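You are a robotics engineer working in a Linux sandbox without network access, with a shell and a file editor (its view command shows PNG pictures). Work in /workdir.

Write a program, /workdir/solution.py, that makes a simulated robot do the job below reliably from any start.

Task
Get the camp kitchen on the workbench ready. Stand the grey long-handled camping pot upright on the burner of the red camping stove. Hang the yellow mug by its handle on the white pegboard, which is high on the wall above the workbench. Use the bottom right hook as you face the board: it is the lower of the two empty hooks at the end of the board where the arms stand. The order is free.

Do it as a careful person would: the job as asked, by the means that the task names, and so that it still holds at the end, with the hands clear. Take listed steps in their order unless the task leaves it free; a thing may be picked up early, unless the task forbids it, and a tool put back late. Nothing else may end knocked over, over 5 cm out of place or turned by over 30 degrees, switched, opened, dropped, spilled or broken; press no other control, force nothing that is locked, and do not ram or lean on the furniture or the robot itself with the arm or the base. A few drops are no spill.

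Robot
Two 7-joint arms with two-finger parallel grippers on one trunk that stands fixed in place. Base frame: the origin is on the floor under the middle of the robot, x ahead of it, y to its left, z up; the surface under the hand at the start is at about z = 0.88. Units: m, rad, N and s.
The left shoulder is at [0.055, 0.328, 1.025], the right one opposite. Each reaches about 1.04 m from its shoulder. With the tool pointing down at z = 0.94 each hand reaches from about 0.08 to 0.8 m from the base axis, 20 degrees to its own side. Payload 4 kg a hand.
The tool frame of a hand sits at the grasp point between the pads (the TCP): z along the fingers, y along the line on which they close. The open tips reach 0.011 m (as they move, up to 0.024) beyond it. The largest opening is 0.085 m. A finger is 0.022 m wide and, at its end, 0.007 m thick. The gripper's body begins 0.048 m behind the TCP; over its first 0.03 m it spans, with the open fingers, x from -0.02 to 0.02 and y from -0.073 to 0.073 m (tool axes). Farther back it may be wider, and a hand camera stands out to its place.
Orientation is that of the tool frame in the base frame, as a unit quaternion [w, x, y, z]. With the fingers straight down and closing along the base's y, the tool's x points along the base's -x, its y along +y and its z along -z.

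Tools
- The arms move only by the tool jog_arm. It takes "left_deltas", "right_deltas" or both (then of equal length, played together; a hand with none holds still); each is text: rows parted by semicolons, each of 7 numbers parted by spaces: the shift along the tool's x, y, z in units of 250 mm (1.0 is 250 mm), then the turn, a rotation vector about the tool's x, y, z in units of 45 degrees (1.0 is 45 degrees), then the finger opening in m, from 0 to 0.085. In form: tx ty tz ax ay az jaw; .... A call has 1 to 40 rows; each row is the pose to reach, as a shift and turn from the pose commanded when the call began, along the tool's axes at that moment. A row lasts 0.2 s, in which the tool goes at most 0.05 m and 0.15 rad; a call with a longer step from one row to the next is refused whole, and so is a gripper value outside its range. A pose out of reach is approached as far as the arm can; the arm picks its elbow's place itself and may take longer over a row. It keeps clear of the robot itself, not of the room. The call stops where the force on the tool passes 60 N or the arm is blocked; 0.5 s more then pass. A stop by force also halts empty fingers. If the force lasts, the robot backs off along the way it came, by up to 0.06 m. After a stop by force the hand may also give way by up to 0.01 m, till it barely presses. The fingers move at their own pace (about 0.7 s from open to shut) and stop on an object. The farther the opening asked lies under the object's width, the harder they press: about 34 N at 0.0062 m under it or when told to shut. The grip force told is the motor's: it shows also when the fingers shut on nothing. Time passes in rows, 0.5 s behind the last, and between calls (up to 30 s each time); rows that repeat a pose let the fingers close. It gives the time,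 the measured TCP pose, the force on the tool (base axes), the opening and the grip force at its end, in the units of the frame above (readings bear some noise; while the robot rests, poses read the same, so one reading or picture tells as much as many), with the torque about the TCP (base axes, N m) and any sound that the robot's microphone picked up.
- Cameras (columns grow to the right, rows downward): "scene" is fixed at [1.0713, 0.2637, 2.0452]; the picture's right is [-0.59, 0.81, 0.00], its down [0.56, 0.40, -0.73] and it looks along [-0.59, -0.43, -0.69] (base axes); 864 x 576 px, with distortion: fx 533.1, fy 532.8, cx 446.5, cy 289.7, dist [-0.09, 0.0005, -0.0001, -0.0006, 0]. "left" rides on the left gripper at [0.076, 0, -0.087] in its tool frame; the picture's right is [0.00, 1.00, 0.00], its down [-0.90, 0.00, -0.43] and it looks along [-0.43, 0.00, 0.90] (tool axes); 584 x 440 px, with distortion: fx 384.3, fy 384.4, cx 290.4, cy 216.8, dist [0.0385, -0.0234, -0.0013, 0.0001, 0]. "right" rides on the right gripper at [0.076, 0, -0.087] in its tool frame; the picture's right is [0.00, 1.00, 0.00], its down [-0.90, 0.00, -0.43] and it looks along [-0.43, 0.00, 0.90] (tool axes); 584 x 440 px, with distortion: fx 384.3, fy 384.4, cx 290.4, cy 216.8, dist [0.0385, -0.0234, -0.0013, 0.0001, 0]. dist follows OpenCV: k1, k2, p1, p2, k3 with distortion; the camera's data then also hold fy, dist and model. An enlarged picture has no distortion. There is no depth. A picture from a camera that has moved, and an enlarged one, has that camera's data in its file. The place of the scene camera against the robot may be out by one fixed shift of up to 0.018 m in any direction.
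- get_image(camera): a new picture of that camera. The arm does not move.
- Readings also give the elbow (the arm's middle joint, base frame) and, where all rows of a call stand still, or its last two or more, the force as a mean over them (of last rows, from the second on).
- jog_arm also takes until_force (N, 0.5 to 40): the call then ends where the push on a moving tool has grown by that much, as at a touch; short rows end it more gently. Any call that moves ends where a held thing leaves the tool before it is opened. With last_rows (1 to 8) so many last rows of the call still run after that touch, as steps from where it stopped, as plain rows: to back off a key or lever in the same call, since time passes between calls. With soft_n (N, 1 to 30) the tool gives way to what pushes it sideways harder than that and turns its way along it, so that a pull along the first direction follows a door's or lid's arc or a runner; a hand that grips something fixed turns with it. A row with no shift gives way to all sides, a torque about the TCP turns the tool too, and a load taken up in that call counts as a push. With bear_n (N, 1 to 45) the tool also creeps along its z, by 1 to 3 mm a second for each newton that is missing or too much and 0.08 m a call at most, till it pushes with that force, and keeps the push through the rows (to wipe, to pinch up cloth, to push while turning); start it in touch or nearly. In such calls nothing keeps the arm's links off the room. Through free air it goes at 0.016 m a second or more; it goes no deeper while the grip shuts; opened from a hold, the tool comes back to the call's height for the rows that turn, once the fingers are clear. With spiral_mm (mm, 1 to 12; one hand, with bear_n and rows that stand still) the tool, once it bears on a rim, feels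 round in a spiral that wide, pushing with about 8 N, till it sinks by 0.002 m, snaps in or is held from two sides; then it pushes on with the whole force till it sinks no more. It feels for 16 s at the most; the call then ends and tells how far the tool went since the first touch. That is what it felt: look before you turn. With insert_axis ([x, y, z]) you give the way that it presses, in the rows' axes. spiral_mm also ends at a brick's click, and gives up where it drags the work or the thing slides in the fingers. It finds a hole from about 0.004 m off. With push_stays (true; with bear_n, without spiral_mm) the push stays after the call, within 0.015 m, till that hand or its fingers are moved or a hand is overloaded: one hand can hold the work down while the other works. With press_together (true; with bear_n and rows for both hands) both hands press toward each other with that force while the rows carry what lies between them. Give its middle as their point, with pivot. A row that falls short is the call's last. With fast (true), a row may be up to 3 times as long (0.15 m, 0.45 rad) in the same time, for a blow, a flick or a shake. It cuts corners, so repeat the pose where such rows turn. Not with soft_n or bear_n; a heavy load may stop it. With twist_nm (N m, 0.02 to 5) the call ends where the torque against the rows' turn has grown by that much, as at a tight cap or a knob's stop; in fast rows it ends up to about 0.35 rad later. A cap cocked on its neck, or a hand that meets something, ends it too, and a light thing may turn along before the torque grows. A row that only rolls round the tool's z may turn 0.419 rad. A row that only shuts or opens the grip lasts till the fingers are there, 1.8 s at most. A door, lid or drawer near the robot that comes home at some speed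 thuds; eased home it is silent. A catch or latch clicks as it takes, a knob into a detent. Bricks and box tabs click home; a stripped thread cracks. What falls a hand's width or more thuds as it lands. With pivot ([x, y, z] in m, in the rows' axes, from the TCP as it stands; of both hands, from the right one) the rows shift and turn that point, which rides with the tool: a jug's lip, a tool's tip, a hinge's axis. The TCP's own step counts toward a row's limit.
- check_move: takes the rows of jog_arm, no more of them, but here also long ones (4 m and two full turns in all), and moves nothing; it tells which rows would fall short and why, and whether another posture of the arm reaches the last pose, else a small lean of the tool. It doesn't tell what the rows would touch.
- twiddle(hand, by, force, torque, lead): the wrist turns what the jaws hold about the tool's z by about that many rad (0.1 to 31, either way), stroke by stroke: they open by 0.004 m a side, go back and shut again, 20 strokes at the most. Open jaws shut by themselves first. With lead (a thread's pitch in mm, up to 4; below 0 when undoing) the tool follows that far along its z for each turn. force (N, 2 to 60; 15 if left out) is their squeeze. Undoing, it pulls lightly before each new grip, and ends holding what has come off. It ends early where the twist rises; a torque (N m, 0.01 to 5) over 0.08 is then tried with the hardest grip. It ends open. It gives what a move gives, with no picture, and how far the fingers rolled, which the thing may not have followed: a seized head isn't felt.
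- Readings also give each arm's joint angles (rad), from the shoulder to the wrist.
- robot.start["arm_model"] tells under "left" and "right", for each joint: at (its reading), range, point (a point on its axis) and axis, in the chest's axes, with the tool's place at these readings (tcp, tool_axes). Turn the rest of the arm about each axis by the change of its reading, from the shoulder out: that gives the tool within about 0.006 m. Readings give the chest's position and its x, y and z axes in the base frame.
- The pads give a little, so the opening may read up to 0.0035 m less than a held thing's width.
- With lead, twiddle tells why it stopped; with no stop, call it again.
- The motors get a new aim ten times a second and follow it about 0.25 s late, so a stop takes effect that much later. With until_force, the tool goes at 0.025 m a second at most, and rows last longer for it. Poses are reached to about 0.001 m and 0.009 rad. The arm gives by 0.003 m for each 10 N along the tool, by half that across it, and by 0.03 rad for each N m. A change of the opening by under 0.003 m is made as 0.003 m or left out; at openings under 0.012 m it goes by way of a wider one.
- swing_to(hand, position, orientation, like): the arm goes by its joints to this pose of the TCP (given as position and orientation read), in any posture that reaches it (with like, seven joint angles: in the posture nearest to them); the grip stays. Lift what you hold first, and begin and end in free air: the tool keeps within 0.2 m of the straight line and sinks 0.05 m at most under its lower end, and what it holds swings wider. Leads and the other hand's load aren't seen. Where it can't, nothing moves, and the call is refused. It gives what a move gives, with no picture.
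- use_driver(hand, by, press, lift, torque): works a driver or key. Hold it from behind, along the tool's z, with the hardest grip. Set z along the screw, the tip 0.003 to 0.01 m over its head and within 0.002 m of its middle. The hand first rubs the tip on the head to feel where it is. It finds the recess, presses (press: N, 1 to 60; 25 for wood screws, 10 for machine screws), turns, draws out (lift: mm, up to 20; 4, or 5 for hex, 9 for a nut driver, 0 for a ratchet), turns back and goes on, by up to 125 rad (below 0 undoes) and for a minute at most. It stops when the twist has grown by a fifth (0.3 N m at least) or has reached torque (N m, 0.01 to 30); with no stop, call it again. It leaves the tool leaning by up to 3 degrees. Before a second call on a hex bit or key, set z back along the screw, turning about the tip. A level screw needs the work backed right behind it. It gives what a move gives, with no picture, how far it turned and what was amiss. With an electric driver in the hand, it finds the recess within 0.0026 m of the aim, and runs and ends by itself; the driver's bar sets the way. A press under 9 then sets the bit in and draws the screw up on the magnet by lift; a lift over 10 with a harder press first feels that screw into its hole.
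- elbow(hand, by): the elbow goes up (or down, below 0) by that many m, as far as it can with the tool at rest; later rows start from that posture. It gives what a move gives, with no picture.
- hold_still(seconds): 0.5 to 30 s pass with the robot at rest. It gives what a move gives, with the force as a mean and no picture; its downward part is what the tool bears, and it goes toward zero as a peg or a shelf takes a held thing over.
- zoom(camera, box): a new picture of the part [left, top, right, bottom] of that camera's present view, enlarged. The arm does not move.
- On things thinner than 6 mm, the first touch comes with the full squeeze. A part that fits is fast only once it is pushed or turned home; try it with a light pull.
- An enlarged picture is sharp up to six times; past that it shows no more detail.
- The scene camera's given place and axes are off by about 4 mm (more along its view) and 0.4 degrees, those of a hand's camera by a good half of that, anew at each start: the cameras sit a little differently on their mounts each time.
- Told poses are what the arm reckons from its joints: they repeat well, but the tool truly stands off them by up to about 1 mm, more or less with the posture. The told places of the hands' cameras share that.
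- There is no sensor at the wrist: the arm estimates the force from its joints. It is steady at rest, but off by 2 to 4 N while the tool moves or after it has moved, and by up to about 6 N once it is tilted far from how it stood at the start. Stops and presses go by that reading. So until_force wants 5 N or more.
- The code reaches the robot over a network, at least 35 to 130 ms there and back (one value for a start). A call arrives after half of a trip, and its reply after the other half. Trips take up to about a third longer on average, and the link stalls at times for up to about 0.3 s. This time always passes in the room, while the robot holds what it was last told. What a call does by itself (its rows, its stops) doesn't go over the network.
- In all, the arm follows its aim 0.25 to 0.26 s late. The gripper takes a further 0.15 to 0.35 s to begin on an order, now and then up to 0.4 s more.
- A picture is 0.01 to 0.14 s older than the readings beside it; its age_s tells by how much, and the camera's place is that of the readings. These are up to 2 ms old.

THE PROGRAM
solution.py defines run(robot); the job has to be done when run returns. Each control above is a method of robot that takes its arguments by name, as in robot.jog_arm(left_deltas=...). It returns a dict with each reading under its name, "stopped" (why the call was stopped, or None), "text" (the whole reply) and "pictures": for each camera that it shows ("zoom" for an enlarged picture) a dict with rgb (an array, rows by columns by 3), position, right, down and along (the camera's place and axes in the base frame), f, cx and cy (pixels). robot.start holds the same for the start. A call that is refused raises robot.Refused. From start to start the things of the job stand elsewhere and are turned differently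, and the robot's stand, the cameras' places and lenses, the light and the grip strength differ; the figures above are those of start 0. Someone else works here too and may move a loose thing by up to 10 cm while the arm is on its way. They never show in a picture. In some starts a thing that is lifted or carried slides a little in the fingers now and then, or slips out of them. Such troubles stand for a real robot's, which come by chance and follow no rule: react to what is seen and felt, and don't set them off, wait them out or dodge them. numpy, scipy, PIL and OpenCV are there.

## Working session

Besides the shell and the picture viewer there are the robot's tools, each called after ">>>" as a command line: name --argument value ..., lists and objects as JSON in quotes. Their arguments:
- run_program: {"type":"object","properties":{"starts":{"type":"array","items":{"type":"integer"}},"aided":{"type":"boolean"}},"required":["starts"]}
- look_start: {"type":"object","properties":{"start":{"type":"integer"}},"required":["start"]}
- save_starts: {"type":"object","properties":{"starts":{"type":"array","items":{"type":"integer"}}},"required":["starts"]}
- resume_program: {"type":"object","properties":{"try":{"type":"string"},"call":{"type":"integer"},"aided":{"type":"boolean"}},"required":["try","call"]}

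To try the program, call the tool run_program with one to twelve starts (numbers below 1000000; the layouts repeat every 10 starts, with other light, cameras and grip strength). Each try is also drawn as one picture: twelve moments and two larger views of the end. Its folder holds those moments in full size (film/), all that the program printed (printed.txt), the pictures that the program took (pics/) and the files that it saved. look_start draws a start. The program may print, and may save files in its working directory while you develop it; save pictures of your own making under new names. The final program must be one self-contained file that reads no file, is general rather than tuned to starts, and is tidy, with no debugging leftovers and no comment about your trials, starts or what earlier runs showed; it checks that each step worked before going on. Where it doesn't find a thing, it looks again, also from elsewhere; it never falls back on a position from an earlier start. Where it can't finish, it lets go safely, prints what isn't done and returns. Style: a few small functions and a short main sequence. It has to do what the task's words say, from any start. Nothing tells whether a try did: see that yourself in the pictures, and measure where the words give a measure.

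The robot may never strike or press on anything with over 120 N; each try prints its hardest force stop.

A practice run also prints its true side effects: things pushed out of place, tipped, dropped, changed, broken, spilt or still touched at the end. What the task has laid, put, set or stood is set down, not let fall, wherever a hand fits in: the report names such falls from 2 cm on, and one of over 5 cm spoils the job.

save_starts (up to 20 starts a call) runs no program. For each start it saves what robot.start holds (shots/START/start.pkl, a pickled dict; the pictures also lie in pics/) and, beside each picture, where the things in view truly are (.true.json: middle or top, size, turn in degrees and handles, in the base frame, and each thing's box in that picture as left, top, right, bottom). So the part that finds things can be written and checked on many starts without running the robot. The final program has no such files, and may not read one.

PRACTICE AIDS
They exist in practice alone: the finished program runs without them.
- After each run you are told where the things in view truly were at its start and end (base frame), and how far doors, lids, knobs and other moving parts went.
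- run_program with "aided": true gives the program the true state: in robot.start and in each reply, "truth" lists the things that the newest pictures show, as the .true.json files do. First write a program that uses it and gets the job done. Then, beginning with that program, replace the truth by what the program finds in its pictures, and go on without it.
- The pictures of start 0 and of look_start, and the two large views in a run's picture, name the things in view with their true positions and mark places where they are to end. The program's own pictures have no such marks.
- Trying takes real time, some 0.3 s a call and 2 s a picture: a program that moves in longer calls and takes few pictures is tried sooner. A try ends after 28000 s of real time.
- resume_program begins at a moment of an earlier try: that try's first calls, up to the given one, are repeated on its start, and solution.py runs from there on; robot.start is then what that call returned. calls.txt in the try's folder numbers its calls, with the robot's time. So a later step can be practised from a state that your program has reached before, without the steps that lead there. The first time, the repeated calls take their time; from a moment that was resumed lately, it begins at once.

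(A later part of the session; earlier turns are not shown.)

```bash
cd /workdir; ls; ls runs; cat dev/lib.py; cat dev/post.py; cat dev/e5.py
```

```text
dev
pics
runs
shots
solution.py
start0
002_start8
003_start0
004_start0
005_start10
006_start3
006_start5
007_start3
007_start5
008_start2
008_start3
009_start20
009_start21
009_start22
009_start23
009_start24
009_start25
009_start26
009_start27
009_start28
009_start29
009_start33
009_start37
import pickle
import numpy as np
import cv2
from scipy.spatial.transform import Rotation as Rot

def unit(v):
    v = np.asarray(v, float)
    return v / np.linalg.norm(v)

def frame(z, x):
    z = unit(z); x = unit(np.asarray(x, float) - np.dot(x, z) * z)
    return np.column_stack([x, np.cross(z, x), z])

CAM_AT = np.array([0.076, 0, -0.087])
CAM_R = frame([-0.43, 0, 0.90], [0, 1, 0])   # columns right, down, along in tool axes

def look_pose(eye, target, up):
    along = unit(np.asarray(target, float) - eye)
    right = unit(np.cross(along, up))
    R = frame(along, right) @ CAM_R.T
    return np.asarray(eye) - R @ CAM_AT, R

class Arm:
    def __init__(s, robot, side='right'):
        s.robot, s.side, s.last = robot, side, robot.start
        s.jaw = s.last[side + '_width']
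        s.jaw = min(s.jaw, 0.085)
        s.n = 0
    def pose(s):
        w, x, y, z = s.last[s.side + '_orientation']
        return np.array(s.last[s.side + '_position']), Rot.from_quat([x, y, z, w]).as_matrix()
    def rows(s, p, R, step=0.04, turn=0.12, jaw=None):
        p0, R0 = s.pose()
        if jaw is not None: s.jaw = jaw
        d = R0.T @ (np.asarray(p) - p0); r = Rot.from_matrix(R0.T @ R).as_rotvec()
        n = int(max(1, np.ceil(np.linalg.norm(d) / step), np.ceil(np.linalg.norm(r) / turn)))
        return [' '.join('%.5f' % v for v in [*(d * k / n / 0.25), *(r * k / n / (np.pi / 4)), s.jaw]) for k in range(1, n + 1)]
    def go(s, p, R=None, step=0.04, turn=0.12, jaw=None, **kw):
        if R is None: R = s.pose()[1]
        while True:
            rows = s.rows(p, R, step, turn, jaw)
            s.last = s.robot.jog_arm(**{s.side + '_deltas': ';'.join(rows[:40])}, **kw)
            if len(rows) <= 40 or s.last['stopped']: break
        q, Q = s.pose()
        print('go', np.round(p, 3), 'err', np.round(q - p, 4), 'ang %.3f' % Rot.from_matrix(Q.T @ R).magnitude(), 'stop', s.last['stopped'], 'elbow', s.last[s.side + '_elbow'], 'q', s.last[s.side + '_joint angles'], 'F', s.last[s.side + '_contact_force'], 'w', s.last[s.side + '_width'], 'pics', list(s.last.get('pictures', {})))
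        return s.last
    def snap(s, name, cam=None, box=None):
        cam = cam or s.side
        r = s.robot.get_image(camera=cam) if box is None else s.robot.zoom(camera=cam, box=[int(b) for b in box])
        pic = r['pictures'][cam if box is None else 'zoom']
        pickle.dump(pic, open(name + '.pkl', 'wb'))
        cv2.imwrite(name + '.png', pic['rgb'][..., ::-1])
        return pic

def project(pic, P):
    Q = (np.asarray(P, float) - pic['position']) @ np.column_stack([pic['right'], pic['down'], pic['along']])
    x, y = Q[..., 0] / Q[..., 2], Q[..., 1] / Q[..., 2]
    k1, k2, p1, p2, k3 = pic.get('dist', np.zeros(5))
    r2 = x * x + y * y
    g = 1 + r2 * (k1 + r2 * (k2 + r2 * k3))
    u = x * g + 2 * p1 * x * y + p2 * (r2 + 2 * x * x)
    v = y * g + p1 * (r2 + 2 * y * y) + 2 * p2 * x * y
    return np.stack([pic['f'] * u + pic['cx'], pic.get('fy', pic['f']) * v + pic['cy']], -1)

def Rz(a): return Rot.from_euler('z', a, degrees=True).as_matrix()
def Rx(a): return Rot.from_euler('x', a, degrees=True).as_matrix()
def Ry(a): return Rot.from_euler('y', a, degrees=True).as_matrix()
def down(az): return frame([0, 0, -1], Rz(az)[:, 0])
def mug_grasp(phi, depth=0.012):
    f = np.radians(phi)
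    t = np.array([0, -np.sin(f), -np.cos(f)])
    return np.array([-0.037, 0, 0.095 - depth]), frame(t, [0, 1, 0])
def truth(r, name):
    for t in r.get('truth', []):
        if t['name'] == name: return t
def zoom_at(a, name, P, half):
    pic = a.snap(name)
    u, v = project(pic, P)
    return a.snap(name + '_z', box=[u - half, v - 0.75 * half, u + half, v + 0.75 * half])
def side(az, phi, cam):
    d = Rz(az)[:, 0]; f = np.radians(phi)
    return frame(np.sin(f) * d - np.cos(f) * np.array([0, 0, 1]), cam * d)
def rep(a, tag):
    r = a.robot.hold_still(seconds=0.5)
    t = truth(a.robot.get_image(camera='scene'), 'mug')
    print('   ', tag, 'w', r['right_width'], 'grip', r['right_gripper_force'], 'F', r['right_contact_force'], 'T', r['right_ft_torque'], 'z', r['right_position'][2], {k: t[k] for k in ('centre', 'yaw', 'tilt', 'foot_top_z', 'handles')} if t else None)
    return t
SHOULDER = np.array([0.055, -0.328, 1.025])
Z = np.array([0, 0, 1.0])
UPPER, FORE, HAND = 0.421, 0.314, 0.309
LIMITS = np.array([3.05, 2.2, 3.05, 2.53, 3.05, 2.04, 3.05])
def posture(p, R):
    """Joint angles for a pose, with the elbow on the room's side, or None if it is out of reach."""
    wrist = p - HAND * R[:, 2] - SHOULDER
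    cos = (wrist @ wrist - UPPER ** 2 - FORE ** 2) / (2 * UPPER * FORE)
    if abs(cos) > 0.96:
        return None
    bend = np.arccos(cos)
    lean = np.arctan2(FORE * np.sin(bend), UPPER + FORE * cos)
    for swivel in (50, 40, 60, 30, 70):
        upper = frame(wrist, -Z) @ Rz(-swivel) @ Ry(-np.degrees(lean))
        a, b, c = Rot.from_matrix(Rz(180) @ upper @ Rz(180)).as_euler('ZYZ')
        d, e, f = Rot.from_matrix((upper @ Ry(np.degrees(bend))).T @ R @ Rz(180)).as_euler('ZYZ')
        q = np.array([a, -b, -c, bend, -d, e, -f])
        if np.all(np.abs(q) < LIMITS - 0.06):
            return q
LIKE = [-2.0, -0.7, -1.6, 1.3, 0.0, 1.4, 0.3]
SHOULDER = np.array([0.055, -0.328, 1.025])
Z = np.array([0, 0, 1.0])
def brief(r):
    out = ''
    for n in ('camping pot', 'mug', 'butane table stove trivet', 'empty seltzer can'):
        t = truth(r, n)
        if t and n in ('camping pot', 'mug'): out += ' %s %s y%s t%s' % (n[-3:], t['centre'], t['yaw'], t['tilt'])
    return out
class A2(Arm):
    def log(s, tag, p, R):
        q, Q = s.pose(); r = s.last
        t = truth(r, 'mug'); rel = np.round((np.array(t['centre']) - q) @ Q, 3) if t and 0.07 < r['right_width'] < 0.083 else ''
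        print('%-9s t%.0f' % (tag, r['time_s']), np.round(p, 3), 'err %.4f %.3f' % (np.linalg.norm(q - p), Rot.from_matrix(Q.T @ R).magnitude()), 'q', np.round(r['right_joint angles'], 2), 'F', r['right_contact_force'], 'w', r['right_width'], brief(r), rel, ('STOP ' + r['stopped']) if r['stopped'] else '')
    def go(s, p, R=None, step=0.04, turn=0.12, jaw=None, tag='go', **kw):
        if R is None: R = s.pose()[1]
        while True:
            rows = s.rows(p, R, step, turn, jaw)
            s.last = s.robot.jog_arm(right_deltas=';'.join(rows[:40]), **kw)
            if len(rows) <= 40 or s.last['stopped']: break
        s.log(tag, p, R)
    def swing(s, p, R, tag='swing'):
        p0, R0 = s.pose(); r = Rot.from_matrix(R0.T @ R).as_rotvec()
        n = int(np.ceil(max(0.01, np.linalg.norm(p - p0) / 0.3, np.linalg.norm(r) / 0.9))) if s.n else 1
        for k in range(1, n + 1): s.swing1(p0 + (np.array(p) - p0) * k / n, R0 @ Rot.from_rotvec(r * k / n).as_matrix(), tag)
    def swing1(s, p, R, tag='swing'):
        x, y, z, w = Rot.from_matrix(R).as_quat()
        like = posture(np.array(p, float), R)
        if like is None: print('NO POSTURE'); like = LIKE
        try:
            s.last = s.robot.swing_to(hand='right', position=[float(v) for v in p], orientation=[w, x, y, z], like=[float(v) for v in like])
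            s.log(tag, p, R)
        except s.robot.Refused as e:
            print('REFUSED', e); s.go(p, R, tag=tag + '-jog')
    def snap(s, name, cam=None, box=None):
        cam = cam or s.side
        r = s.robot.get_image(camera=cam) if box is None else s.robot.zoom(camera=cam, box=[int(b) for b in box])
        pic = dict(r['pictures'][cam if box is None else 'zoom'])
        s.n += 1; s.seen = r
        pic['truth'] = r.get('truth'); pic['tool'] = s.pose(); pic['width'] = s.last['right_width']
        pickle.dump(pic, open('%02d_%s.pkl' % (s.n, name), 'wb'))
        print('   snap', s.n, name, brief(r))
        return pic
def view(T, R, d): return np.array(T) - R @ (CAM_AT + d * CAM_R[:, 2])
def reach(p, R): return np.linalg.norm(p - 0.31 * R[:, 2] - SHOULDER)
def wrap(a): return (a + 180) % 360 - 180
def standing(a, name, tag):
    a.snap(tag); t = truth(a.seen, name)
    if t is None:
        a.snap(tag + '_scene', 'scene'); t = truth(a.seen, name)
    if t['tilt'] > 8: raise RuntimeError('%s tilted: %s' % (name, t))
    return unpack(t)
def unpack(t):
    yaw, d = (t['yaw'], 0.0195) if t['name'] == 'mug' else (wrap(t['yaw'] - 90), 0.0535)
    o = np.array(t['centre']) - Rz(yaw)[:, 0] * d; o[2] = t['foot_top_z'][0]
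    return o, yaw
def same(u, v, tol=0.008): return np.linalg.norm(u[0] - v[0]) < tol and abs(wrap(u[1] - v[1])) < 8

def do_pot(a, robot):
    pot = unpack(truth(robot.start, 'camping pot'))
    burner = np.array(truth(robot.start, 'butane table stove trivet')['top'])
    a.swing([0.45, -0.25, 1.15], down(0)); a.snap('home')
    a.swing(burner + [-0.04, 0.05, 0.15], down(20)); a.snap('burner')
    for k in range(6):
        az = wrap(pot[1] - 54); R = down(az)
        a.swing(view(pot[0] + 0.086 * Z, R, 0.28), R); pot = standing(a, 'camping pot', 'pot_hi')
        az = wrap(pot[1] - 54); R = down(az)
        g = pot[0] + Rz(az + 90)[:, 0] * 0.068 + (0.086 - 0.02) * Z
        a.go(g + 0.07 * Z, R, jaw=0.04)
        p2 = standing(a, 'camping pot', 'pot_pre')
        if not same(pot, p2): print('MOVED'); pot = p2; continue
        a.go(g, step=0.01, until_force=8); p2 = standing(a, 'camping pot', 'pot_at')
        if not same(pot, p2): print('MOVED'); pot = p2; a.go(g + 0.1 * Z); continue
        a.go(g, jaw=0); a.snap('pot_shut')
        a.go(g + 0.015 * Z, step=0.005, tag='lift'); a.snap('pot_lift')
        if a.last['right_width'] > 0.001: a.go(g + 0.14 * Z, step=0.025, tag='lift')
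        if a.last['right_width'] < 0.001:
            print('SLIPPED'); a.go(a.pose()[0] + 0.05 * Z, jaw=0.04); continue
        break
    R2 = Rz(60 - pot[1]) @ R
    g2 = burner + Rz(96)[:, 0] * 0.068 + (0.086 - 0.02) * Z
    a.go(g2 + 0.035 * Z, R2, step=0.03, tag='carry'); a.snap('pot_over')
    t = truth(a.seen, 'camping pot'); o, _ = unpack(t)
    if o[2] < 0.97: raise RuntimeError('pot lost %s' % t)
    p = a.pose()[0] + (burner - o) + 0.012 * Z
    a.go(p, R2 @ Rx(3.5), step=0.01); a.snap('pot_low')
    a.go(p - 0.03 * Z, step=0.002, until_force=5); a.snap('pot_touch')
    a.go(a.pose()[0], jaw=0.04)
    a.go(a.pose()[0] + 0.09 * Z); a.snap('pot_done')
    return pot[0]

GP = np.array([0, 0, 0.075]); GR = side(-50, 60, -1)
def hook_pose(tip, y, z, gam):
    Rm = Rx(gam) @ frame([-1, 0, 0], [0, 0, 1])
    return tip + [0, y, z] + Rm @ (GP - [0.0718, 0, 0.050]), Rm @ GR
def do_hook(a, robot):
    hook = np.array(truth(robot.start, 'bottom right pegboard hook')['top'])
    tip = hook + [0, 0.037, 0.0167]
    a.swing([0.52, -0.25, 1.2], side(-60, 50, -1)); a.go(a.pose()[0], jaw=0.085)
    for k, (p, R) in enumerate([([0.54, -0.30, 1.38], hook_pose(tip, 0, 0, 20)[1]), ([0.52, -0.34, 1.54], hook_pose(tip, 0, 0, 36)[1]), ([0.58, -0.38, 1.47], Rz(-10) @ hook_pose(tip, 0, 0, 25)[1])]):
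        a.swing(p, R); a.snap('survey%d' % k)
    for gam in (42, 8):
        R = hook_pose(tip, 0, 0, gam)[1]
        a.swing(view(hook, R, 0.24), R); pic = a.snap('fine%d' % gam)
        u, v = project(pic, hook); a.snap('finez%d' % gam, box=[u - 120, v - 90, u + 120, v + 90])
    a.swing([0.54, -0.30, 1.38], hook_pose(tip, 0, 0, 20)[1])
    return tip

def first_grip(mug):
    o, yaw = mug; best = None
    for lean in (30, 35, 40, 45, 50, 55):
        for az in range(-100, 40, 5):
            d = abs(wrap(az - yaw)); R = side(az, lean, 1)
            if 52 < d < 128 or posture(o + GP, R) is None or posture(o + GP + [-0.05, 0, 0.16], R) is None: continue
            cost = lean + 0.5 * abs(wrap(az - 40 - yaw - 10))
            if best is None or cost < best[0]: best = cost, az, R
    return best[1:]
def take(a, mug, grip, tag, hi):
    for k in range(4):
        R = grip(mug); g = mug[0] + GP
        a.swing(g + hi(R), R); m2 = standing(a, 'mug', tag + '_hi')
        if not same(mug, m2, 0.02): print('MOVED'); mug = m2; continue
        a.go(g - 0.065 * R[:, 2], R); m2 = standing(a, 'mug', tag + '_pre')
        if not same(mug, m2, 0.003): print('MOVED'); mug = m2; a.go(g + hi(R)); continue
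        a.go(g, step=0.01, until_force=6); m2 = standing(a, 'mug', tag + '_at')
        if not same(mug, m2, 0.003): print('MOVED'); mug = m2; a.go(g - 0.065 * R[:, 2]); a.go(g + hi(R)); continue
        a.go(g, jaw=0)
        return mug, g, R
    raise RuntimeError('mug not taken')
def do_mug(a, robot, spot, tip):
    mug = unpack(truth(robot.start, 'mug'))
    a.swing([0.55, -0.15, 1.18], side(-40, 35, 1)); a.snap('mug_far')
    mug, g, R = take(a, mug, lambda m: first_grip(m)[1], 'mug', lambda R: -0.16 * R[:, 2])
    a.go(g + [0, 0, 0.02], step=0.01, tag='lift'); a.snap('mug_lift')
    a.go(g + [-0.05, 0, 0.16], step=0.025); a.snap('mug_up')
    g = spot + GP; R2 = Rz(wrap(-45 - mug[1])) @ R
    a.swing(g + 0.16 * Z, R2, 'carry'); a.snap('mug_carried')
    a.go(g + 0.012 * Z, step=0.025); a.snap('mug_over')
    a.go(g - 0.012 * Z, step=0.002, until_force=5)
    a.go(a.pose()[0], jaw=0.085)
    a.go(g - 0.065 * a.pose()[1][:, 2]); mug = standing(a, 'mug', 'mug_put')
    a.swing(g + [0.0, 0.02, 0.14], down(45)); mug = standing(a, 'mug', 'mug_top')
    mug, g, R = take(a, mug, lambda m: Rz(m[1]) @ GR, 'mug2', lambda R: -0.085 * R[:, 2] + 0.035 * Z)
    a.go(g + 0.02 * Z, step=0.01, tag='lift'); a.snap('mug2_lift')
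    a.go(g + 0.14 * Z)
    p, R = hook_pose(tip, 0.05, 0.03, 30)
    a.swing([0.55, -0.33, 1.40], R, 'way'); a.snap('way')
    a.swing(p, R); a.snap('pre_hook')
    for k, w in enumerate([(0.02, 0.026, 30), (-0.003, 0.017, 30), (-0.022, -0.001, 30), (-0.032, -0.001, 0)]):
        a.go(*hook_pose(tip, *w), step=0.005, turn=0.06, until_force=6)
    a.snap('in')
    a.go(*hook_pose(tip, -0.032, -0.02, 0), step=0.001, until_force=5)
    a.go(a.pose()[0], jaw=0.085)
    p, R = a.pose()
    a.go(p - 0.03 * R[:, 2], step=0.005)
    a.go(p - 0.10 * R[:, 2], step=0.02); a.snap('hung')
    a.swing([0.55, -0.33, 1.40], hook_pose(tip, 0, 0, 25)[1]); a.snap('end')
def run(robot):
    a = A2(robot)
    pic = dict(robot.start['pictures']['scene']); pic['truth'] = robot.start['truth']; pickle.dump(pic, open('00_scene.pkl', 'wb'))
    print(brief(robot.start))
    try:
        place = do_pot(a, robot)
        tip = do_hook(a, robot)
        do_mug(a, robot, place + [0.035, -0.02, 0], tip)
    except (RuntimeError, robot.Refused) as e:
        print('FAILED', e); a.snap('fail_scene', 'scene'); a.snap('fail')
```

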